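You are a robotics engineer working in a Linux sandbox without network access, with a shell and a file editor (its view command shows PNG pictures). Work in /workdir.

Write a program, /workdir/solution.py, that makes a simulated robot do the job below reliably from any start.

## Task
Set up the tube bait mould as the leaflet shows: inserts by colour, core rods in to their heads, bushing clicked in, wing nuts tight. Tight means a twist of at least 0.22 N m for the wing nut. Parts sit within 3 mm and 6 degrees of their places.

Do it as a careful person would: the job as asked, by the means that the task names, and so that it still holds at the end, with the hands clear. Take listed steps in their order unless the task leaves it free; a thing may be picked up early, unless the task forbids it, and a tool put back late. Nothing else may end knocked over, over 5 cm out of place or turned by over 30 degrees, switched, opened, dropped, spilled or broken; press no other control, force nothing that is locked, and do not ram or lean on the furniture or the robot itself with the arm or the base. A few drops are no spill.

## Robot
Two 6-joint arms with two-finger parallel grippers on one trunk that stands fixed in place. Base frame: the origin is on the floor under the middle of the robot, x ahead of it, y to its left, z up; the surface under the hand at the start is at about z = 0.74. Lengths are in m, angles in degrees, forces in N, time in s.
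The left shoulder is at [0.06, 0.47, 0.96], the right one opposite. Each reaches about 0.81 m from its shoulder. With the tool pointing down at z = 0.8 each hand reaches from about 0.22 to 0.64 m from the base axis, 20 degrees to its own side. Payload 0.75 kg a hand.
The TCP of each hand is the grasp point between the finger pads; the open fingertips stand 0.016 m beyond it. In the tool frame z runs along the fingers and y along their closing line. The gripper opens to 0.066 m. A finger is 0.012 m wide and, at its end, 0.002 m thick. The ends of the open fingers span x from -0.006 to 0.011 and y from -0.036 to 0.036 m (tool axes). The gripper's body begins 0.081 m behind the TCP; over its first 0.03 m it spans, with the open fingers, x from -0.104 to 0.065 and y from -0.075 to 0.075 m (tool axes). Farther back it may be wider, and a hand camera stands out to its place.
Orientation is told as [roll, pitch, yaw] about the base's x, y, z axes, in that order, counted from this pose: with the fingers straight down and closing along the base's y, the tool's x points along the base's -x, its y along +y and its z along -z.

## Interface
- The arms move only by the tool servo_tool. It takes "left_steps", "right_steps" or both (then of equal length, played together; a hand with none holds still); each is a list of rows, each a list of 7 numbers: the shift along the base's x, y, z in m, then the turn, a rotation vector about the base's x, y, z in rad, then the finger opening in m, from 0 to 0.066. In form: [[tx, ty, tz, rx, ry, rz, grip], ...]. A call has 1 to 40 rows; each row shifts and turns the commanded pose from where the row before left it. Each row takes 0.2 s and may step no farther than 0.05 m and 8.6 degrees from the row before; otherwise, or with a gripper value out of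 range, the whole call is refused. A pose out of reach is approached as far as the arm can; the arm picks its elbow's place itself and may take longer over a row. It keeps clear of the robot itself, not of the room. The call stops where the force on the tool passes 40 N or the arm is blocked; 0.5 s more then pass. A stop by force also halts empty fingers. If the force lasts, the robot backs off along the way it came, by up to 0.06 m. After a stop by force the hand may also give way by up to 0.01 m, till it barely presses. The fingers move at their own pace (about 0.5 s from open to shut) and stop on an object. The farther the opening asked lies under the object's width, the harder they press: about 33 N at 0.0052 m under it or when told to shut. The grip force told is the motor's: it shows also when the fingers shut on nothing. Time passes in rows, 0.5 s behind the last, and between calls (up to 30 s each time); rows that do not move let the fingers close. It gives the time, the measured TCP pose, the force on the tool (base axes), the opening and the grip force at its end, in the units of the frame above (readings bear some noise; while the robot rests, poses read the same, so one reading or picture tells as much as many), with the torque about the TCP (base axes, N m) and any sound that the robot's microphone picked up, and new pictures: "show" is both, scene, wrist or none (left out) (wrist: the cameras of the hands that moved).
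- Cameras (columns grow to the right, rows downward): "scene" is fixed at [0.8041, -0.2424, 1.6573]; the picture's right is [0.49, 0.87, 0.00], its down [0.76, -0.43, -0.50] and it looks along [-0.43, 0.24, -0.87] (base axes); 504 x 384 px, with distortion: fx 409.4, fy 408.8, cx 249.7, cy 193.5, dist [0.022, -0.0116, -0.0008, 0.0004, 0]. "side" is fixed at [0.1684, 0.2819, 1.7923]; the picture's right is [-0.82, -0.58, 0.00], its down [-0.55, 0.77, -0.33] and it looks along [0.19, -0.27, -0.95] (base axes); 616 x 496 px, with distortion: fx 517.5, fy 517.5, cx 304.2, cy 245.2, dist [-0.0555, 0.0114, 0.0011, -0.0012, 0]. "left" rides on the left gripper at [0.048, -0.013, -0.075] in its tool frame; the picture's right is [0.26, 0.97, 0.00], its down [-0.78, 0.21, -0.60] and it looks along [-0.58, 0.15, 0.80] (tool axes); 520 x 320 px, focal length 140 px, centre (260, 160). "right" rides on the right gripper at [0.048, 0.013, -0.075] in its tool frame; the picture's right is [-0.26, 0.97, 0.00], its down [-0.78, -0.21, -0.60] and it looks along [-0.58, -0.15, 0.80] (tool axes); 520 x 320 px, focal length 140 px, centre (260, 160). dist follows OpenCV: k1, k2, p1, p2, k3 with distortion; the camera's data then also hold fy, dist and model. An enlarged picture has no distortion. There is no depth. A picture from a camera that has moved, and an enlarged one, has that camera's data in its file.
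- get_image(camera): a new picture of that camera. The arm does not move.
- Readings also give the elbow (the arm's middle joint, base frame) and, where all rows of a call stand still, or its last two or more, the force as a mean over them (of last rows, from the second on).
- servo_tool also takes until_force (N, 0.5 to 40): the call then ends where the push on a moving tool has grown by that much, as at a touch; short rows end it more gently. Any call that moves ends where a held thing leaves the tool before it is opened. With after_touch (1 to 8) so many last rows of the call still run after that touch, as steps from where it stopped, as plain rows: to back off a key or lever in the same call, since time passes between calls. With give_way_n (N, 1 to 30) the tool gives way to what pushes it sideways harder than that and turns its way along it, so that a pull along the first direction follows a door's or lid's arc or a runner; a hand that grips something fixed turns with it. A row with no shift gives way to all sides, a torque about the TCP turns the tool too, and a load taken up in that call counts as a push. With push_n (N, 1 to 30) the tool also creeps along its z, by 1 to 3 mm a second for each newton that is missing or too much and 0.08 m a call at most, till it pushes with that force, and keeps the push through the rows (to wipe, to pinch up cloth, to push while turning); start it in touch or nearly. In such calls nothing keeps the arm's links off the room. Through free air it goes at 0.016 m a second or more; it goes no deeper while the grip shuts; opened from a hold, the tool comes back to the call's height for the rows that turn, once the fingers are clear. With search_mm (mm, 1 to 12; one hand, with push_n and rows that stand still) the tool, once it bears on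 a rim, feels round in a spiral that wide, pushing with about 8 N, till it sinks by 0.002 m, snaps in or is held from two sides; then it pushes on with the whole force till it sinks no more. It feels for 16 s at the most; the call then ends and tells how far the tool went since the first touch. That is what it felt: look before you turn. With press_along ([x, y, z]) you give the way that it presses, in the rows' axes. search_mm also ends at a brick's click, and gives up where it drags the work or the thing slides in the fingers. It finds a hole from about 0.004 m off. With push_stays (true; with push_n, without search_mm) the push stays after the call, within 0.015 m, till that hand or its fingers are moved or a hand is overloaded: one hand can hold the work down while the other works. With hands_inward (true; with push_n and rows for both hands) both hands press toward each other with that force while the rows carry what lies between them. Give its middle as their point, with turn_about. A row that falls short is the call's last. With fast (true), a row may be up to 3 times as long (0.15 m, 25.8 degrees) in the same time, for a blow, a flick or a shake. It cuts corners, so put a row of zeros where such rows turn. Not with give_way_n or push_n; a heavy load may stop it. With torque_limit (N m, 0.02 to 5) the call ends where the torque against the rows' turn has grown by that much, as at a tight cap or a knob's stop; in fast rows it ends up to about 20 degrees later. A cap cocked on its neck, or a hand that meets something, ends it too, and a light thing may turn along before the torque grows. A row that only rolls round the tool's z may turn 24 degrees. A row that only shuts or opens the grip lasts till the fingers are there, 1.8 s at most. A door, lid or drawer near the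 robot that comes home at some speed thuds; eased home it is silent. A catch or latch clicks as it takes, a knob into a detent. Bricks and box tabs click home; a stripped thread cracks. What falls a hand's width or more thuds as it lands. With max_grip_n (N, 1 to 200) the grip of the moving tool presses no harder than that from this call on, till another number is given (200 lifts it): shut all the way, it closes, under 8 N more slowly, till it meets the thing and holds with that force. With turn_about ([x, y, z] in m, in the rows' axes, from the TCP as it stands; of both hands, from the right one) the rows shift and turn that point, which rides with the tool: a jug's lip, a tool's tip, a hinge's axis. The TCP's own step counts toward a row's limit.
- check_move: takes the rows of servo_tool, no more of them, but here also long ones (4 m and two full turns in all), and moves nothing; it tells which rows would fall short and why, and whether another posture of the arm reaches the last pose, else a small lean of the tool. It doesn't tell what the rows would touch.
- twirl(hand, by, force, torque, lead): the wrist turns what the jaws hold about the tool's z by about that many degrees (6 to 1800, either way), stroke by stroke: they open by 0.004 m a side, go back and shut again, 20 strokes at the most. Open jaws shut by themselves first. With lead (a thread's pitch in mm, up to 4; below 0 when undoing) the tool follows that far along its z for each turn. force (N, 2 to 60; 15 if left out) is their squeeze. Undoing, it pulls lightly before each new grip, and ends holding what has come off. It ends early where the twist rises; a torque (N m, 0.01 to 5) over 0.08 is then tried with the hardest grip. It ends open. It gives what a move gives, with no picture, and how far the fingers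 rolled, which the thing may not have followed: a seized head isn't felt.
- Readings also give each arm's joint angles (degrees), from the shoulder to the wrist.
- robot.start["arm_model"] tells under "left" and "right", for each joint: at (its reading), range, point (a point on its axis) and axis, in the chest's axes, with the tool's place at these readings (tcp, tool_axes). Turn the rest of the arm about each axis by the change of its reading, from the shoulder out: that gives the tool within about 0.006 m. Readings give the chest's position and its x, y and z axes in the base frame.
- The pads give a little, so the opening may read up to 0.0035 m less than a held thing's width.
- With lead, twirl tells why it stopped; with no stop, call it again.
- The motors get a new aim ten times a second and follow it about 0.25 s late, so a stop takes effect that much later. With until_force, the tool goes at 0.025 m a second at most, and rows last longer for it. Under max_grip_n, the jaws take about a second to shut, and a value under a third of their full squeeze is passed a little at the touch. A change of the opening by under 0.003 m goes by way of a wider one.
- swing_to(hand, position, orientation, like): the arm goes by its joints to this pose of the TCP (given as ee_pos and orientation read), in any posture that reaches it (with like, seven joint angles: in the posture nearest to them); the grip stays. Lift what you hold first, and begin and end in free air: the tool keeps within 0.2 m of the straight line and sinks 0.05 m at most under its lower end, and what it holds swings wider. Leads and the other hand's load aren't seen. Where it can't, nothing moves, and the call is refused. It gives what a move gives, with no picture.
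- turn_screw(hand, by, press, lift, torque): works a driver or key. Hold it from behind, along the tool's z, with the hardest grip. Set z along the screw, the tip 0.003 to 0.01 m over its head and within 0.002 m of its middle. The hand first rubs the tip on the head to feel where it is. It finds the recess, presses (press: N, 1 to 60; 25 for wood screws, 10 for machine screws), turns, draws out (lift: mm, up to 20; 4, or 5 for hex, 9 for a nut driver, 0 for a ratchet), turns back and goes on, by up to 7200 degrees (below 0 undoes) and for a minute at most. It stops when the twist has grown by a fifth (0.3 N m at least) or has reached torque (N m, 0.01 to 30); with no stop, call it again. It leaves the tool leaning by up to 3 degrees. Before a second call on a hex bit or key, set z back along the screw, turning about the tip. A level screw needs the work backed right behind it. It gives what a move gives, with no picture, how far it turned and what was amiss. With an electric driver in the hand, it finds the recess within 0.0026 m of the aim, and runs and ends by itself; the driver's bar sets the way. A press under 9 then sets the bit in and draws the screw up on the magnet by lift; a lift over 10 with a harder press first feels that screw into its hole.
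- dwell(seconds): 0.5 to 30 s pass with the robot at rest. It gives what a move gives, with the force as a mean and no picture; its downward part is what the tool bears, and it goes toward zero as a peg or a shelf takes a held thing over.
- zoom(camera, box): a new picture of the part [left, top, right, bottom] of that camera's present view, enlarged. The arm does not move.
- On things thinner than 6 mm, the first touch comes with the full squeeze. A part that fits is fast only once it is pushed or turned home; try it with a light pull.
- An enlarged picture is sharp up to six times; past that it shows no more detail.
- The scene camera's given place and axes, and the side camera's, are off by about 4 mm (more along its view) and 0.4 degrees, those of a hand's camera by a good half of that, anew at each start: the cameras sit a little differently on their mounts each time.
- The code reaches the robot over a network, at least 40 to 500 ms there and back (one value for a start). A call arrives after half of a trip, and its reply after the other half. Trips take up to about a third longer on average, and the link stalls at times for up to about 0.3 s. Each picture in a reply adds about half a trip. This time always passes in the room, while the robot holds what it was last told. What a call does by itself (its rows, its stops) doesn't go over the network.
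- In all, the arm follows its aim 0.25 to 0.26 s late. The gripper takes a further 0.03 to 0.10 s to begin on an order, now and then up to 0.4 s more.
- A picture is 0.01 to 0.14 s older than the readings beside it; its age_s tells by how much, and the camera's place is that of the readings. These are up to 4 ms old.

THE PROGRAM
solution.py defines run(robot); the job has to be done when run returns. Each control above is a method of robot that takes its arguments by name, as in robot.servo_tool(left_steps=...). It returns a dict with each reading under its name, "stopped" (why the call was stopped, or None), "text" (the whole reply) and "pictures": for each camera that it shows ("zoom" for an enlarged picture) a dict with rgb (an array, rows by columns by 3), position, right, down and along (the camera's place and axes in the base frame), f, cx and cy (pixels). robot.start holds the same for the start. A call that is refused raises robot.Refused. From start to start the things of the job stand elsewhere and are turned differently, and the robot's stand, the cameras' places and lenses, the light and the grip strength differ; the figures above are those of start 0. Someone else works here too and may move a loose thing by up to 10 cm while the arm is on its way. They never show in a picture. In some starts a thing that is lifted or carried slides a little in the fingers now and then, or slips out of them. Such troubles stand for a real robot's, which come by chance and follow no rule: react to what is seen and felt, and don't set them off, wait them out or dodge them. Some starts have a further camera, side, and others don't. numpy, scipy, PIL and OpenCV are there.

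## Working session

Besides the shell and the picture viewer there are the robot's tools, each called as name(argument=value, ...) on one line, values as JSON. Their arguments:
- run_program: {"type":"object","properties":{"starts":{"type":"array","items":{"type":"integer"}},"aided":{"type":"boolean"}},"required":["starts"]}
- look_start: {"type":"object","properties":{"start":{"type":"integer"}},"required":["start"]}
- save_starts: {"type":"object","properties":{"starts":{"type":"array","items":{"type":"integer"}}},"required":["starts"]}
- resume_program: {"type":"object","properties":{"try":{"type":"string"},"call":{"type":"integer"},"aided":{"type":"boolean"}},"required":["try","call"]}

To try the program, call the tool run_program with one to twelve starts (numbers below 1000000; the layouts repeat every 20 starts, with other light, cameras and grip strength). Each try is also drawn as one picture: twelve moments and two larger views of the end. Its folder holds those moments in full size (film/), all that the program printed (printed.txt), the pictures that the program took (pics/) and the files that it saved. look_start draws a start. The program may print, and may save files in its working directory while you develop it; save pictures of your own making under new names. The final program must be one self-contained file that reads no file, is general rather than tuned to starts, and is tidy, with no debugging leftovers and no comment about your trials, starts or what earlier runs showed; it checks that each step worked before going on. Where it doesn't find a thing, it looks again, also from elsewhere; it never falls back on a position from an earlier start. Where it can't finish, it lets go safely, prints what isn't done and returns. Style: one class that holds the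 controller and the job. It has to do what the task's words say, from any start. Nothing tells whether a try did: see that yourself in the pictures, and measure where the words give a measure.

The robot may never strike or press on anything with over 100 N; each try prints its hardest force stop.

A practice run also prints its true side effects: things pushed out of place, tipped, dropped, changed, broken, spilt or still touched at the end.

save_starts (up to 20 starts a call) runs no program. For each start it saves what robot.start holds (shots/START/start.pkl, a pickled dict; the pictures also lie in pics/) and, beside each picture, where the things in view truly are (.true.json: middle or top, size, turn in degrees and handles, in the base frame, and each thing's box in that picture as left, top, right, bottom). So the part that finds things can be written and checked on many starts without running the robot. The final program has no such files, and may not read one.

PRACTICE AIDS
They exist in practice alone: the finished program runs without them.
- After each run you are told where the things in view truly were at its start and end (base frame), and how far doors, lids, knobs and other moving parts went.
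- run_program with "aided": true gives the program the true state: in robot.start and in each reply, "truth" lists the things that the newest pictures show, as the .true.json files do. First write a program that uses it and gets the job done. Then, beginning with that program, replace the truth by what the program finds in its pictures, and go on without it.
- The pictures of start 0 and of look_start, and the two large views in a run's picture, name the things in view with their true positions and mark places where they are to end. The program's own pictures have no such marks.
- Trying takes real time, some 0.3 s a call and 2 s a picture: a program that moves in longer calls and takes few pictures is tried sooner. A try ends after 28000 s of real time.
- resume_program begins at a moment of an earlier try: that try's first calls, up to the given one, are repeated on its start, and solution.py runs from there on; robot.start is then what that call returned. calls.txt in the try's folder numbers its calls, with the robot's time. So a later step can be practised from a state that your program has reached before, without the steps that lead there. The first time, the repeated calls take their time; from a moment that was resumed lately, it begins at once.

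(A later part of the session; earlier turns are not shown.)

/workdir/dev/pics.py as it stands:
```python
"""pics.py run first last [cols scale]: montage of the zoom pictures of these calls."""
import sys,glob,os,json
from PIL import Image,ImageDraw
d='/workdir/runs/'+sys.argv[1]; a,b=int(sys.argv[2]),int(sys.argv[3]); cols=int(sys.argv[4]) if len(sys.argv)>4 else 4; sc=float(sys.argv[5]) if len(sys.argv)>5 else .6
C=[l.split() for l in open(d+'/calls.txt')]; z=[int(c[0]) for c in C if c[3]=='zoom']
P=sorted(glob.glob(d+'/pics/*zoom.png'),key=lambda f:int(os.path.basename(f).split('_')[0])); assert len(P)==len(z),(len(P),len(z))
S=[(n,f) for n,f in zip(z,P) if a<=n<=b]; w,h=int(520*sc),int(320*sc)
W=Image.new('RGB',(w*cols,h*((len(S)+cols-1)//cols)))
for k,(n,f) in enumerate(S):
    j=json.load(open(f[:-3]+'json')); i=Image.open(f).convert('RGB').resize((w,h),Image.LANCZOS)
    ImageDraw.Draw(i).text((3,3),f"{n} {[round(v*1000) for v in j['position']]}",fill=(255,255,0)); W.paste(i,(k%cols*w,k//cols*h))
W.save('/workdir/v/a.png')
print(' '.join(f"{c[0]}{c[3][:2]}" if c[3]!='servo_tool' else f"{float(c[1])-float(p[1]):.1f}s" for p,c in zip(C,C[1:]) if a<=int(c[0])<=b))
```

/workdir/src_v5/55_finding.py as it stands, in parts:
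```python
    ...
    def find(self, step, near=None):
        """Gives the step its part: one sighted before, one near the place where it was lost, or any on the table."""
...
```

View /workdir/v/a.png

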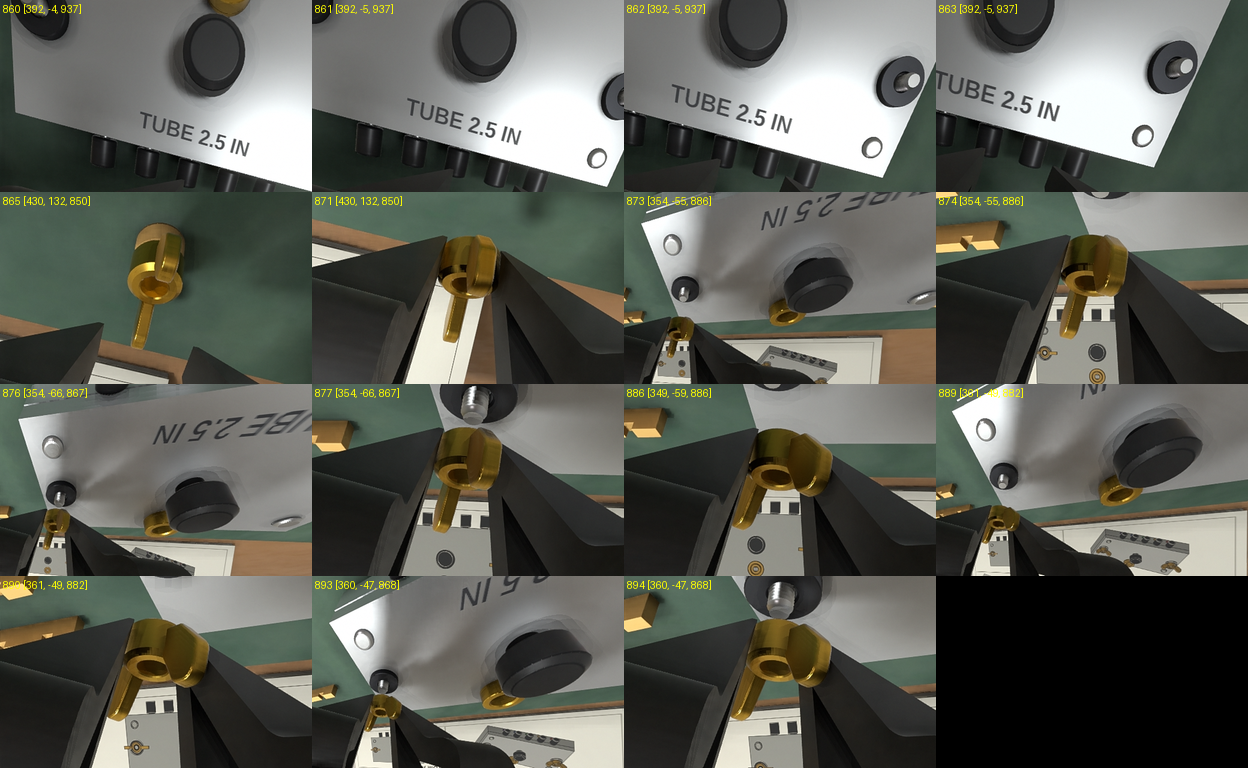

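```bash
cd /workdir/runs; python - <<'E'
import re,glob,numpy as np
for f in sorted(glob.glob('037_*/log.txt'))+['034_start147/log.txt']:
    L=[l for l in open(f).read().splitlines() if 'stopped: None' not in l]; seq=[]; last=''
    for l in L:
        m=re.search(r'roll (-?\d+) (-?\d+) q6 (\S+) tq (\S+) ?(.*)',l)
        if m: seq.append(f"{m.group(2)}:{m.group(4)}{'!' if m.group(5) else ''}")
        elif 'wings' in l or 'DONE' in l:
            if len(seq)>3 or any('!' in s for s in seq): print(f[:12],last,' '.join(seq))
            seq=[]; last=l[l.find('wings'):]
        elif ' mould ' in l and last.startswith('wings'): print('   ',l)
E
python ../dev/pics.py 038_start191 1000 1270 10 0.25
```

```text
037_start160 wings 25 [ -0.1 -84.1  17.5] 0.75 66:0.21! 66:0.32 66:0.49
037_start160 wings 28 [-0.2 85.5 18.4] 0.78 113:0.04 193:0.04! 194:0.2 195:0.34 196:0.42
    [958]    mould left 5.3 0.85 136 [482.4 101.5 777.2] -1.37
    [1046]    mould left 6.1 0.86 132 [480.  102.1 777.2] -3.02
037_start163 wings 17 [ -0.2 -84.2  18.8] 0.74 111:0.04 219:0.16! 220:0.26 222:0.18 223:0.16 224:0.3 226:0.26 227:0.18 229:0.21
037_start163 wings 38 [ -0.2 -84.2  18. ] 0.8 45:0.12! 45:0.16 46:0.31 47:0.36 49:0.39 50:0.45
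037_start163 wings 36 [-0.2 85.7 18.8] 0.74 113:0.03 192:0.02! 192:0.08 193:0.16 194:0.25 195:0.31 196:0.3 198:0.33 199:0.41
037_start167 wings 110 [ -0.2 -84.4  18. ] 0.75 112:0.29 112:0.09 113:0.21 114:0.23 116:0.28 117:0.29 118:0.33 120:0.43
037_start167 wings 23 [ 0.6 85.1 18.5] 0.78 112:0.05 179:0.06! 178:0.0! 182:0.0 183:0.08 184:0.11 186:0.15 186:0.25 187:0.34 188:0.4 189:0.45
037_start170 wings 110 [ -0.5 -85.1  17.9] 0.7 113:0.12 136:0.09! 136:0.24 137:0.35 138:0.4
037_start170 wings 18 [-0.3 84.7 18.9] 0.75 113:0.02 161:0.02! 162:0.01 164:-0.0 165:0.02 167:-0.01 168:0.06 170:0.03 171:0.01 172:0.09 174:-0.01 175:0.08 177:0.08 178:0.1
037_start172 wings 113 [ -0.1 -85.   17.9] 0.76 111:0.15 122:0.06! 123:0.23 123:0.31 124:0.31 126:0.42
037_start172 wings 35 [ 0.1 84.6 17.9] 0.74 113:0.08 193:0.24! 194:0.04 196:-0.04 197:0.08 199:0.07 201:0.04 202:-0.02 203:0.04 205:0.01 207:0.04 208:0.09 210:0.01 211:0.1
037_start172 wings 51 [ 0.3 84.8 17.3] 0.74 48:0.14! 48:0.28 48:0.42
037_start173 wings 116 [  0.  -84.3  17.7] 0.72 112:0.1 129:0.06! 129:0.26 129:0.3 130:0.51
037_start173 wings 21 [ 0.4 85.4 18.3] 0.74 113:0.07 184:0.05! 185:0.11 185:0.3 186:0.39 187:0.4 189:0.49
037_start174 wings 102 [ -0.5 -84.9  18.5] 0.73 112:0.12 128:0.03! 128:0.25 129:0.31 130:0.35 131:0.43
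037_start174 wings 26 [-0.3 85.  19.3] 0.77 111:0.07 195:0.08! 195:-0.03! 197:0.06 199:0.03 201:0.09 202:0.02 204:0.06 205:0.04 207:0.03 208:0.06 209:0.05 212:-0.03 212:0.07
037_start174 wings 38 [-0.4 84.8 18.5] 0.77 46:0.1! 48:0.15 48:0.25 49:0.41
037_start175 wings 110 [ -0.2 -85.1  17.8] 0.72 113:0.04 139:0.04! 139:0.23 140:0.3 142:0.33 143:0.39 144:0.37 145:0.38 147:0.46
037_start175 wings 25 [ 0.1 84.6 18.6] 0.77 113:0.04 175:0.01! 176:0.09 177:0.22 178:0.29 179:0.35 181:0.35 182:0.38 183:0.45
034_start147 wings 110 [ -0.2 -85.1  18.4] 0.76 165:0.13! 166:0.07 167:0.11 168:0.25 169:0.33 170:0.46
034_start147 wings 24 [ 0.8 84.6 18.4] 0.78 193:0.06! 193:0.05 194:0.21 195:0.42
1.7s 1.8s 1002zo 1003zo 6.5s 1.8s 1.0s 1.0s 7.1s 1.6s 1.8s 1011zo 1012zo 6.4s 1.8s 0.9s 6.4s 1.6s 1.8s 1019zo 1020zo 6.6s 1.7s 1.0s 6.6s 1.6s 1.7s 1027zo 1028zo 6.5s 1.7s 6.4s 1.6s 1.8s 1034zo 1035zo 6.6s 1.8s 1.0s 6.4s 1.5s 1.9s 1042zo 1043zo 6.6s 1.9s 7.1s 1.6s 1.8s 1049zo 1050zo 6.6s 1.8s 6.4s 1.6s 1.8s 1056zo 1057zo 6.6s 1.6s 1.1s 1.0s 7.7s 1.6s 1.8s 1065zo 1066zo 6.4s 1.8s 0.9s 1.0s 8.2s 8.1s 1.6s 1.8s 1075zo 1076zo 6.5s 1.8s 8.4s 8.2s 1.6s 1.8s 1083zo 1084zo 6.5s 1.8s 1.0s 11.9s 6.4s 1.2s 1.2s 1.2s 1.1s 1.2s 1.1s 1.2s 1.2s 1.2s 1.1s 1.3s 1.1s 1.6s 1.8s 1104sw 1105zo 1106zo 3.8s 1.3s 1.2s 1.2s 2.0s 1.3s 1113zo 1114zo 1.8s 1.8s 1.0s 0.9s 4.6s 1.2s 1.1s 1.2s 1.2s 1.6s 1.8s 1126sw 5.3s 3.4s 1129zo 1.6s 1.5s 1.8s 1.4s 1.8s 1135zo 3.9s 1137zo 1138zo 1.8s 1140zo 1141zo 1.4s 1.0s 1.0s 0.9s 1.6s 2.6s 2.5s 1.3s 1.0s 1.6s 1.9s 2.2s 1154zo 1155zo 4.4s 1157zo 1158zo 5.7s 1160zo 1161zo 1.6s 1.8s 0.9s 9.0s 1.6s 1.7s 1168zo 1169zo 6.4s 1.8s 1.0s 0.9s 6.6s 1.5s 1.8s 1177zo 1178zo 6.7s 1.7s 1.0s 1.0s 6.6s 1.5s 1.9s 1186zo 1187zo 6.3s 1.8s 6.4s 1.5s 1.8s 1193zo 1194zo 6.5s 2.0s 6.5s 1.7s 1.8s 1200zo 1201zo 6.5s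 1.8s 6.6s 1.5s 1.8s 1207zo 1208zo 6.5s 1.8s 6.6s 1.5s 1.8s 1214zo 1215zo 6.5s 1.6s 1.0s 6.6s 1.6s 1.8s 1222zo 1223zo 6.6s 1.7s 9.2s 8.6s 1.5s 1.8s 1230zo 1231zo 6.6s 1.7s 8.4s 8.3s 1.6s 1.7s 1238zo 1239zo 6.4s 1.7s 8.4s 10.4s 1.2s 1.2s 1.2s 1.2s 1.1s 1.7s 1.2s 1.2s 1.5s 2.0s 1254sw 1255zo 1256zo 7.5s 1.4s 0.9s 1.0s 5.2s 1.2s 1.2s 1.2s 1.4s 1.5s 1.8s 1268sw 4.7s 1.4s
```

```bash
cd /workdir; ls; wc -l solution.py src/*.py; diff solution.py dev/solution_038.py && echo same
```

```text
dev
pics
runs
shots
solution.py
src
src_old
src_v1
src_v2
src_v3
src_v4
src_v5
start0
v
  1897 solution.py
   129 src/00_head.py
   204 src/10_shapes.py
   134 src/15_kinds.py
   231 src/20_image.py
   115 src/30_arm.py
   171 src/40_motion.py
   189 src/50_seeing.py
   174 src/55_finding.py
   132 src/60_planning.py
   272 src/70_handling.py
   146 src/80_job.py
  3794 total
same
```

```bash
cd /workdir; cat src/80_job.py
```

```text
    # ------------------------------------------------------------ the job

    def misfit(self, step):
        """The twist from a part's seat to where it is, in the mould's frame."""
        local = inverse(self.mould.pose) @ step.thing.pose
        seats = step.seat @ step.kind.fits
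        miss = difference(local, seats[(seats[:, :3, :3] * local[:3, :3]).sum((1, 2)).argmax()])
        if len(step.kind.fits) > 2:
            miss[3:] -= step.seat[:3, 2] * (miss[3:] @ step.seat[:3, 2])
        return miss

    def shortfall(self, step):
        """How far a part stands proud of its seat, how far aside, and how much it is turned."""
        miss, inward = self.misfit(step), step.kind.inward
        return -miss[:3] @ inward, norm(np.cross(miss[:3], inward)), norm(miss[3:])

    def advance(self, step):
        """Does the one next thing that the step needs."""
        thing, kind = step.thing, step.kind
        if any(arm.load for arm in self.arms):
            move = self.plan(step)
            if move.place is None:
                self.seat(move.arm, step, move.turned)
            else:
                self.lay_down(move.arm, move.place)
        elif not thing.sure:
            if not self.examine(thing):
                self.things = [other for other in self.things if other is not thing]
                self.find(step, middle_of(thing))
        else:
            proud, aside, tilt = self.shortfall(step)
            entered = aside < 2.5 * MM and tilt < 8 * DEG and proud < kind.entry + 3 * MM
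            unsnapped = kind.name == "bushing" and "snap" not in self.sounds
            if entered and kind.threaded:
                self.tighten(step)
                self.tick_off(step)
            elif entered and kind.presses and step.presses < 3 and (proud > 1.2 * MM or unsnapped):
                self.press_home(step)
            elif entered and proud < 2.2 * MM and tilt < 4.5 * DEG:
                self.tick_off(step)
            else:
                thing.sure, step.presses, self.sounds = False, 0, ""
                self.pick(thing, self.plan(step))

    def tick_off(self, step):
        """From now on the part counts as a piece of the mould, and the lid as its landmark."""
        step.done, step.thing.local = True, inverse(self.mould.pose) @ step.thing.pose
        if step.kind.large:
            step.thing.local, self.landmark = step.seat, step.thing
            self.place_mould(self.mould.pose)

    def review(self, steps):
        """Looks over parts that were seated earlier; any that is not plainly in its seat is taken up again."""
        points = np.array([middle_of(step.thing) for step in steps])
        arm = self.nearest_arm(points.mean(0))
        poses, sights, costs = self.viewpoints(arm, points.mean(0), (0.16, 0.2))
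        costs += 10 * np.linalg.norm(sights - (0.2, 0, -1), axis=1)
        costs -= 20 * self.outlook(arm, poses, points, arm.width).mean(1)
        self.approach(arm, poses[cheapest(costs, "no place to look from")], points.mean(0))
        for step in steps:
            thing, shot = step.thing, self.look_at(arm, step.thing, 0.01)
            found = fit([shot], step.kind.shape, thing.pose, doubt(1.5, 0.7, 1.5, 1.5), coarse=8)
            if found.score < 0.45 or norm(found.twist[:3]) > 1.2 * MM:
                thing.sure, thing.local, step.done = False, None, False

    def recover(self):
        """Frees the hands after a mishap, and seeks the mould anew if it keeps being missed."""
        for arm in [arm for arm in self.arms if not arm.parked]:
            if arm.load and arm.width < arm.load.width - 5 * MM:
                self.lose(arm)
            if not arm.load and arm.grip == 0:
                self.set_grip(arm, arm.width + 6 * MM)
            if self.headroom(arm)[0] < 0:
                (self.lift if arm.load else self.withdraw)(arm)
        if self.mould_misses >= 3 and not any(arm.weight for arm in self.arms):
            self.mould_misses = 0
            self.get_bearings()

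    def get_bearings(self):
        self.find_mould()
        for arm in self.arms:
            if not arm.load and not self.calibrate(arm):
                raise RuntimeError(f"the {arm.name} arm does not get its bearings on the mould")

    def insist(self, action, is_done=None, patience=12):
        """Repeats an action until its aim is reached (or it runs through), recovering from what goes wrong."""
        self.mishaps, troubled = 0, False
        for _ in range(3 * patience):
            try:
                if troubled:
                    self.recover()
                    troubled = False
                action()
                if is_done is None or is_done():
                    return
            except (RuntimeError, self.robot.Refused) as trouble:
                print(f"Trying again: {trouble}.")
                self.mishaps, troubled = self.mishaps + 1, not troubled
                if self.mishaps >= patience:
                    break
        raise LookupError("too much went wrong")

    def complete(self, steps):
        for step in steps:
            if not step.done:
                self.insist(lambda: self.advance(step), lambda: step.done)

    def stand_down(self):
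        """Lays down what is still in a hand, on a free spot or else right below, and takes both hands clear."""
        for step in self.steps:
            for arm in self.arms:
                if step.thing and arm.load is step.thing and self.mishaps < 2:
                    step.thing.tries = 2
                    self.advance(step)
                elif step.thing and arm.load is step.thing:
                    tool, relief = self.tool(arm), self.relief(0, arm.load)
                    gap = self.gaps(tool[None], arm.width, [relief], self.hand_and_load(arm)).item()
                    self.glide(arm, shifted(tool, -max(gap, 0) * Z), 4 * MM, free=False)
                    self.release(arm, FINGER_PLAY)
                    self.withdraw(arm)
        for arm in self.arms:
            self.park(arm)

    def set_up(self):
        self.insist(self.get_bearings, patience=4)
        self.insist(self.take_stock, patience=4)
        stages = {"core rod": ("guide pin", "insert", "core rod"), "washer": ("core rod",), "wing nut": ()}
        for last, visible in stages.items():
            steps = self.steps[:max(k for k, step in enumerate(self.steps) if step.kind.name == last) + 1]
            self.complete(steps)
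            if visible:
                self.insist(lambda: self.review([step for step in steps if step.kind.name in visible]))
                self.complete(steps)

    def run(self):
        for task in (self.set_up, lambda: self.insist(self.stand_down, patience=5)):
            try:
                task()
            except LookupError as trouble:
                print(f"Giving up: {trouble}.")
        missing = [step.kind.name for step in self.steps if not step.done]
        print(f"Not done: {', '.join(missing)}." if missing else "The mould is set up.")


def run(robot):
    MouldSetter(robot).run()
```

```bash
cd /workdir; cat src/70_handling.py
```

```text
    # ------------------------------------------------------------ handling parts

    def pick(self, thing, move):
        arm, kind = move.arm, thing.kind
        self.travel(arm, above(levelled(kind, thing.pose) @ move.hold, 0.035), move.width + FINGER_PLAY)
        found = match(self.look_at(arm, thing, 0.012), kind.shape, thing.pose, doubt(3, 1.5, 1.5, 4), middle_of(thing))
        if found.score < 0.5 or norm(found.twist[:3]) > 0.01:
            raise RuntimeError(f"the {kind.name} is not where it was")
        thing.pose = levelled(kind, found.pose)
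        goal = thing.pose @ move.hold
        self.settle(arm, above(goal, 0.018), 2 * MM, 2)
        if norm(self.settle(arm, goal, 1.1 * MM)) > 4 * MM:
            raise RuntimeError(f"the fingers do not get round the {kind.name}")
        self.set_grip(arm, 0)
        if abs(arm.width + 1.2 * MM - move.width) > 3 * MM:
            raise RuntimeError(f"the fingers missed the {kind.name}")
        miss = (inverse(self.tool(arm)) @ goal)[:3, 3] * (1, 0, 1)
        thing.held, thing.width, thing.tries, thing.local = frame(miss) @ inverse(move.hold), move.width, 0, None
        arm.load, arm.weight = thing, kind.weight
        self.lift(arm)

    def comes_up(self, arm, pull):
        """Pulls the load up by a few mm and tells whether it follows; if not, the pull is taken back."""
        before = self.tool(arm)
        self.glide(arm, above(before, pull), 4 * MM, free=False)
        if self.tool(arm)[2, 3] > before[2, 3] + 2 * MM:
            return True
        self.glide(arm, before, free=False)
        return False

    def lift(self, arm):
        """Raises the load; what is fast to the mould is let go."""
        if not self.comes_up(arm, 0.008) and self.near_mould(middle_of(arm.load), 0) and not self.comes_up(arm, 0.012):
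            raise RuntimeError(f"the {self.release(arm, FINGER_PLAY).kind.name} is stuck")
        self.withdraw(arm, 0.03)
        self.see_load(arm)

    def see_load(self, arm):
        """Measures how the part sits in the fingers. It may have swung or slid; a long slide needs more proof."""
        thing, model = arm.load, arm.load.kind.shape
        shot = self.look_at(arm, thing, 0.012)
        tool = self.tool(arm)
        pinch, axes = carry(tool, (0, 0, 0.012)), np.kron(np.eye(2), tool[:3, :3])
        best = fit([shot], model, thing.pose, doubt(1.5, 1.5, 1.5, 1.5), centre=pinch, coarse=8)
        poses = np.array([twisted(thing.pose, np.r_[0, 0, 0, k * DEG * tool[:3, 1]], pinch) for k in range(-60, 61, 4)])
        steps = np.arange(-12, 13) * MM
        loose = axes @ spread(3 * MM, MM, 3 * MM, 3 * DEG, 8 * DEG, 3 * DEG) @ axes.T
        starts = guesses([shot], model, poses, lattice(steps, [0], steps) @ tool[:3, :3].T, MM, 3, 4 * MM)
        others = [fit([shot], model, pose, loose, centre=pinch, coarse=8) for pose in starts]
        for found in others:
            slide = norm(carry(found.pose @ inverse(thing.pose), pinch) - pinch)
            found.score -= (max(0.0, slide - 3 * MM) / (8 * MM)) ** 2
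        best = unless_beaten(best, others)
        if best.score < 0.35:
            thing.tries += 1
            raise RuntimeError(f"the {thing.kind.name} is not seen in the fingers")
        thing.pose, thing.held = best.pose, inverse(tool) @ best.pose

    def release(self, arm, play):
        thing = self.unload(arm)
        self.set_grip(arm, thing.width + play)
        return thing

    def lay_down(self, arm, place):
        """Sets the load on the mat, after a look that the spot is still bare."""
        thing = arm.load
        self.travel(arm, shifted(place, 0.03 * Z) @ inverse(thing.held))
        spot = carry(place, thing.kind.shape.middle)
        self.note_ground(self.look(arm, spot[None], 0.7 * CELL), spot)
        if self.bare[np.linalg.norm(GROUND - spot[:2], axis=2) < thing.kind.shape.radius].mean() < 0.8:
            raise RuntimeError("the spot is not free")
        if thing.tries < 4:
            self.see_load(arm)
        if angle(thing.pose[:3, 2], place[:3, 2]) > 15 * DEG:
            raise RuntimeError(f"the {thing.kind.name} has swung in the fingers")
        self.settle(arm, shifted(place, 4 * MM * Z) @ inverse(thing.held), 1.5 * MM, 2)
        self.glide(arm, shifted(place, -2.5 * MM * Z) @ inverse(thing.held), 3 * MM, free=False)
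        self.release(arm, FINGER_PLAY)
        self.withdraw(arm)

    def approach(self, arm, pose, point, opening=None):
        """Goes over a pose at the mould and corrects the arm's errors there, or as near by as the mould shows."""
        shifts = np.vstack([0 * Z, lattice(range(-7, 8), range(-8, 9), [1]) * 0.03])
        poses, width = shifted(pose, shifts), opening or arm.width
        angles = self.joints(arm, poses)
        no_way_there = overloaded(arm, arm.q) & (angles[:, 1] < arm.q[1] - 5 * DEG)
        no_way_back = overloaded(arm, angles) & (angles[:, 1] > max(angles[0, 1], arm.q[1]))
        costs = np.where((self.headroom(arm, poses) < 0) | no_way_there | no_way_back, np.inf, 0)
        costs[0] = 0
        costs += 15 * np.linalg.norm(shifts, axis=1) + strain(arm, angles)
        costs += self.blindness(arm, poses, width) + self.mould_misses * self.random.random(len(costs))
        for k in np.argsort(costs)[:40]:
            costs[k] -= 8 * (1 - (1 - self.landmark_in_sight(arm, poses[k], width)) ** 2)
        best, = cheapest(costs, "no place to see the mould from")
        self.travel(arm, poses[best], opening)
        if not self.see_mould(arm, point):
            self.mould_misses += 1
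            raise RuntimeError("the mould is not seen where it was")
        self.mould_misses = 0
        if best:
            self.glide(arm, shifted(pose, shifts[best, 2] * Z))
            self.glide(arm, pose)

    def seat(self, arm, step, turned):
        """Lines the load up over its seat, sinks it in and takes it along the rest of its course.

        A heavy load comes down from the shoulder's side, since the arm could not draw it back.
        """
        thing, kind = arm.load, step.kind
        thing.tries += 1

        def goal(stop, shift):
            return shifted(self.mould.pose @ step.seat @ stop @ turned, shift) @ inverse(thing.held)

        first, point = kind.course[0], (self.mould.pose @ step.seat)[:3, 3]
        rim = (kind.entry - (step.seat @ first - step.seat)[2, 3]) * Z
        way = Z + 0.4 * bool(kind.weight) * unit((arm.shoulder - point) * (1, 1, 0))
        self.approach(arm, goal(first, rim + 0.025 * way), point)
        for height, tolerance in ((0.008, 1.5 * MM), (0.003, 0.5 * MM)):
            before = thing.held
            self.see_load(arm)
            if norm(difference(thing.held, before)[3:]) > 15 * DEG:
                raise RuntimeError(f"the {kind.name} has swung in the fingers")
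            miss = self.settle(arm, goal(first, rim + height * way), tolerance, 2 if kind.weight else 4)
            if norm(miss[:2]) > max(5 * MM, 0.2 * kind.shape.radius):
                raise RuntimeError(f"the {kind.name} does not get over its seat")
            if height > 0.005 and self.landmark_in_sight(arm, self.tool(arm), arm.width) > 0.5:
                self.see_mould(arm, point)
        if self.sink(arm, goal(first, 0 * Z)) > 1.9 * MM and kind.threaded:
            raise RuntimeError(f"the {kind.name} is not on its stud")
        for stop in kind.course[1:]:
            self.glide(arm, goal(stop, 2.5 * MM * kind.inward - MM * Z), 2 * MM, free=False)
        if kind.threaded and self.comes_up(arm, 6 * MM):
            raise RuntimeError(f"the {kind.name} has not caught the thread")
        self.release(arm, 4 * MM)
        thing.pose = self.mould.pose @ step.seat @ kind.course[-1] @ turned
        thing.pose[2, 3] = point[2]
        self.withdraw(arm)

    def sink(self, arm, goal):
        """Lowers the tool to a pose with light pushes; while the load is held up, it circles wider and wider.

        Gives how far aside of the pose it ends.
        """
        centre, radius, bias = arm.load.pose[:3, 3], 0.0, np.zeros(2)
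        for _ in range(20):
            left = self.tool(arm)[2, 3] - goal[2, 3]
            depth = max(left - (2.5 * MM + radius / 2 if radius else 4.5 * MM), -2 * MM)
            phases = np.linspace(0, 4 * np.pi, 25 if radius else 3)
            self.follow(arm, np.array([twisted(goal, np.r_[bias + (r * np.cos(a), r * np.sin(a)), depth, 0, 0,
                                                           8 * r * np.sin(1.5 * a)], centre)
                                       for a, r in zip(phases, radius * np.sin(phases / 4) ** 0.5)]), free=False)
            *aside, now = (self.tool(arm) - goal)[:3, 3]
            if now > left - MM:
                radius, bias = radius + (0.7 * MM if radius else 1.5 * MM), bias - 0.5 * np.array(aside)
            if now < 1.3 * MM or radius > 4.5 * MM:
                break
        if now > 3 * MM:
            raise RuntimeError(f"the {arm.load.kind.name} does not go in")
        return norm(aside)

    def press_home(self, step):
        """Pushes a part the rest of the way with the fingertips."""
        thing, kind = step.thing, step.kind
        step.presses += 1
        ways = (step.seat @ kind.symmetries[:24])[:, None] @ kind.presses.poses
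        costs = self.efforts(self.mould.pose @ ways, kind.presses.widths, self.reliefs(thing), self.hand, True)
        side, turned, way = cheapest(costs + [[[arm.parked]] for arm in self.arms], f"no way to press the {kind.name}")
        arm, proud = self.arms[side], max(0.0, -self.misfit(step)[:3] @ kind.inward)

        def goal(depth):
            return self.mould.pose @ shifted(ways[turned, way], depth * kind.inward)

        self.approach(arm, shifted(goal(-proud - 4 * MM), 0.02 * Z), middle_of(thing), kind.presses.widths[way])
        self.settle(arm, goal(-proud - 4 * MM), 0.7 * MM)
        thing.sure, self.sounds = False, ""
        for depth in np.arange(3 * MM - proud, (5 + 3 * step.presses) * MM, 3 * MM):
            self.glide(arm, goal(depth), 2 * MM, free=False)
            short = (goal(depth) - self.tool(arm))[:3, 3] @ kind.inward
            if "snap" in self.sounds or short > (2 + 3 * step.presses) * MM:
                break
        self.glide(arm, goal(-proud - 3 * MM), 4 * MM, free=False)
        self.withdraw(arm, 0.025)

    # ------------------------------------------------------------ wing nuts

    def spanner(self, arm, nut, lean):
        """The open fingers astride the nut's hub, leaning away from the shoulder and turned back as far as they go."""
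        point = carry(nut.pose, 5 * MM * Z)
        along = unit(unit((point - arm.shoulder) * (1, 1, 0)) * np.tan(lean) - Z)
        across = unit(np.cross(along, nut.pose[:3, 0]))
        axes = np.c_[np.cross(across, along), across, along] @ spins(2)[:, :3, :3]
        poses = frame(point - axes @ SPANNER_POINT, axes)
        rolls = self.joints(arm, poses)[:, 5]
        return poses[np.where(rolls > -SPANNER_ROLL, rolls, np.inf).argmin()]

    def see_wings(self, arm, step):
        """Finds how far the nut has turned and sunk on its stud."""
        nut, seat = step.thing, self.mould.pose @ step.seat
        prior = frame(np.r_[seat[:2, 3], nut.pose[2, 3] - 0.3 * MM])
        shot = self.look(arm, carry(prior, lattice((-21, 21), (-21, 21), (0, 22)) * MM), 3 * MM, nut)
        fits = [fit([shot], nut.kind.shape, prior @ spin, doubt(0.7, 1, 0.3, 10), coarse=12) for spin in spins(24)[:12]]
        best = max(fits, key=lambda found: found.score)
        if best.score < 0.5:
            nut.sure = False
            raise RuntimeError("the wing nut is not on its stud")
        nut.pose = best.pose

    def roll(self, arm, start, angles, **options):
        """Rolls the tool about its z through the spanner's point. Gives the angle reached and why it stopped."""
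        poses = start @ frame(SPANNER_POINT) @ frame(axes=about(2, np.asarray(angles))) @ frame(-SPANNER_POINT)
        stopped = self.drive(arm, self.joints(arm, poses), False, **options)
        return arm.q[5] - self.joints(arm, start)[5], stopped

    def stroke(self, arm, start, pace):
        """Rolls the spanner as far as the wrist goes, or till the nut resists. Gives the angle and if it did."""
        angles = np.arange(SPANNER_ROLL - self.joints(arm, start)[5], 0, -pace)[::-1]
        for part in np.array_split(angles, len(angles) // 40 + 1):
            reached, stopped = self.roll(arm, start, part, torque_limit=0.25)
            if stopped or self.twist(arm) > 0.17:
                return reached, True
        return reached, False

    def twist(self, arm):
        return -np.array(self.reply[f"{arm.name}_ft_torque"]) @ self.tool(arm)[:3, 2]

    def tighten(self, step):
        """Spins the nut down with the open fingers as a spanner, stroke by stroke, and then tightens it."""
        nut, leans = step.thing, np.arange(0, 31, 2) * DEG
        costs = [[strain(arm, self.joints(arm, shifted(self.spanner(arm, nut, lean), np.outer((0, 0.04), Z)))
                         * (1, 1, 1, 1, 1, 0)).sum() for lean in leans] for arm in self.arms]
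        side, lean = cheapest(costs + (leans / (15 * DEG)) ** 2, "the wing nut is out of reach")
        arm, lean = self.arms[side], leans[lean]
        self.travel(arm, shifted(self.spanner(arm, nut, lean), 0.035 * Z), SPANNER_OPENING)
        for _ in range(24):
            self.see_mould(arm, nut.pose[:3, 3])
            self.see_wings(arm, step)
            start = self.spanner(arm, nut, lean)
            self.swing_over(arm, shifted(start, 0.022 * Z))
            miss = self.settle(arm, start, 0.9 * MM)
            if norm(miss[:2]) > 3 * MM or miss[2] < -4 * MM:
                raise RuntimeError("the fingers do not get round the wing nut")
            low = (inverse(self.mould.pose) @ nut.pose)[2, 3] < NUT_TIGHT + 2 * MM
            reached, resisted = self.stroke(arm, start, (3 if low else 8) * DEG)
            tight = resisted and low and self.wrench(arm, start, reached)
            self.roll(arm, self.tool(arm), -np.array([6, 12, 18, 24]) * DEG)
            self.drive(arm, self.joints(arm, blend(self.tool(arm), shifted(self.tool(arm), 0.035 * Z))), False)
            if arm.astray:
                self.renew_aim(arm)
            if tight:
                return
        raise RuntimeError("the wing nut does not come tight")

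    def swing_over(self, arm, pose):
        """A short move in free air that may roll the wrist a long way."""
        start, change = arm.q, self.joints(arm, pose) - arm.q
        count = int(abs(change[5]) / (8 * DEG)) + 3
        shares = np.linspace(0, 1, count)[1:, None]
        self.follow(arm, self.tool(arm, start + change * np.c_[np.repeat(shares ** 6, 5, 1), shares]))

    def wrench(self, arm, start, reached):
        """Turns on in small steps until the twist is well over what the leaflet asks. Tells whether it got there."""
        start = frame(self.tool(arm)[:3, 3], start[:3, :3])
        for more in np.arange(1.5, 19, 1.5) * DEG:
            if self.joints(arm, start)[5] + reached + more > JOINT_LIMITS[arm.name][1, 5]:
                break
            self.roll(arm, start, [reached + more] * 2)
            if self.twist(arm) > TIGHT_TWIST:
                print(f"The wing nut is tight at {self.twist(arm):.2f} N m.")
                return True
        return False
```

```bash
cd /workdir; cat src/60_planning.py
```

```text
    # ------------------------------------------------------------ room for the hands

    def relief(self, margin, without=None, lowest=0.0, clutter=False):
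        """A map of heights, a cell for each mm, with everything on the table grown sideways by the margin.

        With clutter, whatever is not bare mat counts as an obstacle too, except round the thing that is left out.
        """
        heights = np.full((900, 1800), max(lowest, self.mat_level - MAT_HEIGHT * MM), np.float32)
        bodies = [lattice((-0.1, 0.19), (-1, 1), [0.835])]
        if self.mat is not None:
            bodies.append(np.c_[self.mat, np.full(4, self.mat_level)])
            bodies += [lattice((self.mat[:, 0].max() + 0.04 + rise / 3, 1), (-1, 1), [self.mat_level + rise + 0.04])
                       for rise in np.arange(0, 0.25, 0.04)]
        if clutter:
            sides = ConvexHull(self.mat).equations
            points = GROUND[(self.bare == 0) & (GROUND @ sides[:, :2].T + sides[:, 2] < -0.008).all(2)]
            points = points[np.linalg.norm(points - middle_of(without)[:2], axis=1) > without.kind.shape.radius + 0.02]
            bodies += list(np.c_[points, np.full(len(points), self.mat_level + 0.022)][:, None])
        bodies += [carry(thing.pose, body) for thing in self.things if thing is not without
                   for body in thing.kind.shape.bodies]
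        for body in sorted(bodies, key=lambda body: body[:, 2].max()):
            top = float(body[:, 2].max())
            if top > lowest:
                outline = cv2.convexHull(np.round((body[:, 1::-1] + (0.9, 0)) / MM * 8).astype(np.int32))
                cv2.fillConvexPoly(heights, outline, top, shift=3)
                cv2.polylines(heights, [outline], True, top, max(1, round(2 * margin / MM)), shift=3)
        return heights

    def reliefs(self, thing):
        return [self.relief(margin * MM, thing, clutter=margin > 2) for margin in (1, 4, 9)]

    def hand_and_load(self, arm):
        if not arm.load:
            return self.hand
        points = carry(arm.load.held, arm.load.kind.points)
        return np.vstack([self.hand, np.c_[points, np.zeros(len(points))]])

    def gaps(self, poses, openings, reliefs, points):
        """For each map and each tool pose, the height of the hand's lowest point above the map."""
        half = np.broadcast_to(openings, len(poses))[:, None, None] / 2
        matrices = np.concatenate([poses[:, :3, :3], half * poses[:, :3, 1:2], poses[:, :3, 3:]], 2).astype(np.float32)
        columns = np.c_[points, np.ones(len(points))].T.astype(np.float32)
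        gaps = np.zeros((len(reliefs), len(poses)))
        for k in range(0, len(poses), 400):
            x, y, z = (matrices[k:k + 400] @ columns).swapaxes(0, 1)
            cells = (x / MM + 0.5).clip(0, 899).astype(int) * 1800 + (y / MM + 900.5).clip(0, 1799).astype(int)
            gaps[:, k:k + 400] = [(z - relief.take(cells)).min(1) for relief in reliefs]
        return gaps

    # ------------------------------------------------------------ choosing grips

    def efforts(self, poses, openings, reliefs, hand, at_mould=False):
        """For each arm, what tool poses cost in lean, a poor view, awkward joints and lack of room."""
        layout, openings = poses.shape[:-2], np.broadcast_to(openings, poses.shape[:-2]).ravel()
        poses = poses.reshape(-1, 4, 4)
        lean, tilt = np.arccos(-poses[:, 2, 2].clip(-1, 1)), np.arcsin(np.abs(poses[:, 2, 1]).clip(0, 1))
        slant = np.arccos((poses[:, 2, :3] @ (0.5, 0, -0.866)).clip(-1, 1))
        costs = (lean / (35 * DEG)) ** 2 + (tilt / (12 * DEG)) ** 2 + (slant / DEG - 55).clip(0) ** 2 / 300
        costs = np.array([costs, costs])
        costs[:, (lean > 62 * DEG) | (tilt > 55 * DEG * np.cos(lean) ** 4 + 10 * DEG)] = np.inf
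        for arm, row in zip(self.arms, costs):
            for rise in (0, 0.05):
                able = np.isfinite(row)
                row[able] += strain(arm, self.joints(arm, shifted(poses[able], rise * Z)))
        able = np.isfinite(costs).any(0)
        close, near, wide = self.gaps(poses[able], openings[able], reliefs, hand) / MM
        crowding = 0.3 * (3 - close).clip(0) ** 2 + 1.5 * (near < 0) + 0.7 * (wide < 0)
        costs[:, able] += np.where(close < -1.5 - min(self.mishaps, 3), np.inf, crowding)
        for arm, row in zip(self.arms, costs) if at_mould else ():
            able = np.isfinite(row)
            row[able] += self.blindness(arm, shifted(poses[able], 0.025 * Z), 0.012)
        return (costs + min(self.mishaps, 3) * self.random.random(costs.shape)).reshape(2, *layout)

    def free_room(self):
        """How far each point of the ground is from anything but bare mat."""
        heights = self.relief(0.006, next((arm.load for arm in self.arms if arm.load), None))
        rows, columns = np.moveaxis(np.round((GROUND + (0, 0.9)) / MM).astype(int), -1, 0)
        free = self.bare & (heights[rows, columns] < self.mat_level + MM)
        return cv2.distanceTransform(free, cv2.DIST_L2, 5) * norm(GROUND[0, 1] - GROUND[0, 0])

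    def layings(self, kind):
        """Poses in which a part can be laid on bare mat within reach of both arms, and what each costs."""
        spare = self.free_room() - kind.shape.radius
        reach = np.max([np.linalg.norm(GROUND - arm.shoulder[:2], axis=2) for arm in self.arms], 0)
        costs = 10 * (reach - 0.56).clip(0) + 40 * (0.025 - spare).clip(0) + 0.5 * reach
        costs[spare <= 0.004] = np.inf
        poses, prices = [], []
        for _ in range(7):
            spot = np.unravel_index(costs.argmin(), costs.shape)
            for rank, rests in enumerate(kind.layings if np.isfinite(costs[spot]) else ()):
                poses += list(shifted(rests, np.r_[GROUND[spot], self.mat_level]))
                prices += [3 + 2 * (rank > 0) + 40 * max(0, 0.025 - spare[spot])] * len(rests)
            costs[np.linalg.norm(GROUND - GROUND[spot], axis=2) < 0.05] = np.inf
        return np.reshape(poses, (-1, 4, 4)), np.array(prices)

    def plan(self, step):
        """Finds the cheapest way to the seat, which may lay the part down to take it anew, and gives its next move.

        A move is an arm, the part's pose (None for the seat), the symmetry to use, and for a pick the grip.
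        """
        thing, kind = step.thing, step.kind
        holder = next((k for k, arm in enumerate(self.arms) if arm.load), None)
        holds, widths, costs = kind.grips.poses, kind.grips.widths, kind.grips.costs
        if holder is not None:
            holds, widths, costs = np.r_[holds, [inverse(thing.held)]], np.r_[widths, thing.width], np.r_[costs, np.inf]
        reliefs = self.reliefs(thing)

        def table(pose, turns, play, hand, at_mould=False):
            return self.efforts((pose @ turns)[:, None] @ holds, widths + play, reliefs, hand, at_mould)

        seating = np.max([table(self.mould.pose @ step.seat @ stop, kind.fits, 4 * MM, self.hand,
                                stop is kind.course[0] and not kind.large) for stop in kind.course], 0)
        places, prices = self.layings(kind)
        laying = np.zeros((2, len(places), len(holds)))
        for k, place in enumerate(places):
            laying[:, k] = table(place, kind.symmetries, FINGER_PLAY, self.rough_hand).min(1)
        onward = seating.min(1)
        for _ in range(3):
            detours = laying + (prices + (laying + (costs + onward)[:, None]).min((0, 2)))[:, None]
            onward = np.minimum(onward, detours.min(1, initial=np.inf))
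        if holder is None:
            picking = table(levelled(kind, thing.pose), kind.symmetries, FINGER_PLAY, self.hand)
            side, turned, grip = cheapest(picking + (costs + onward)[:, None], f"no way to take the {kind.name}")
            return Record(arm=self.arms[side], hold=kind.symmetries[turned] @ holds[grip], width=widths[grip])
        direct = seating[holder, :, -1] + 100 * (thing.tries >= 2 and len(places) > 0)
        if direct.min() <= detours[holder, :, -1].min(initial=np.inf):
            turned = cheapest(direct, "the seat is out of reach")
            return Record(arm=self.arms[holder], place=None, turned=kind.fits[turned])
        place = places[detours[holder, :, -1].argmin()]
        turned = table(place, kind.symmetries, FINGER_PLAY, self.rough_hand)[holder, :, -1].argmin()
        return Record(arm=self.arms[holder], place=place @ kind.symmetries[turned])
```

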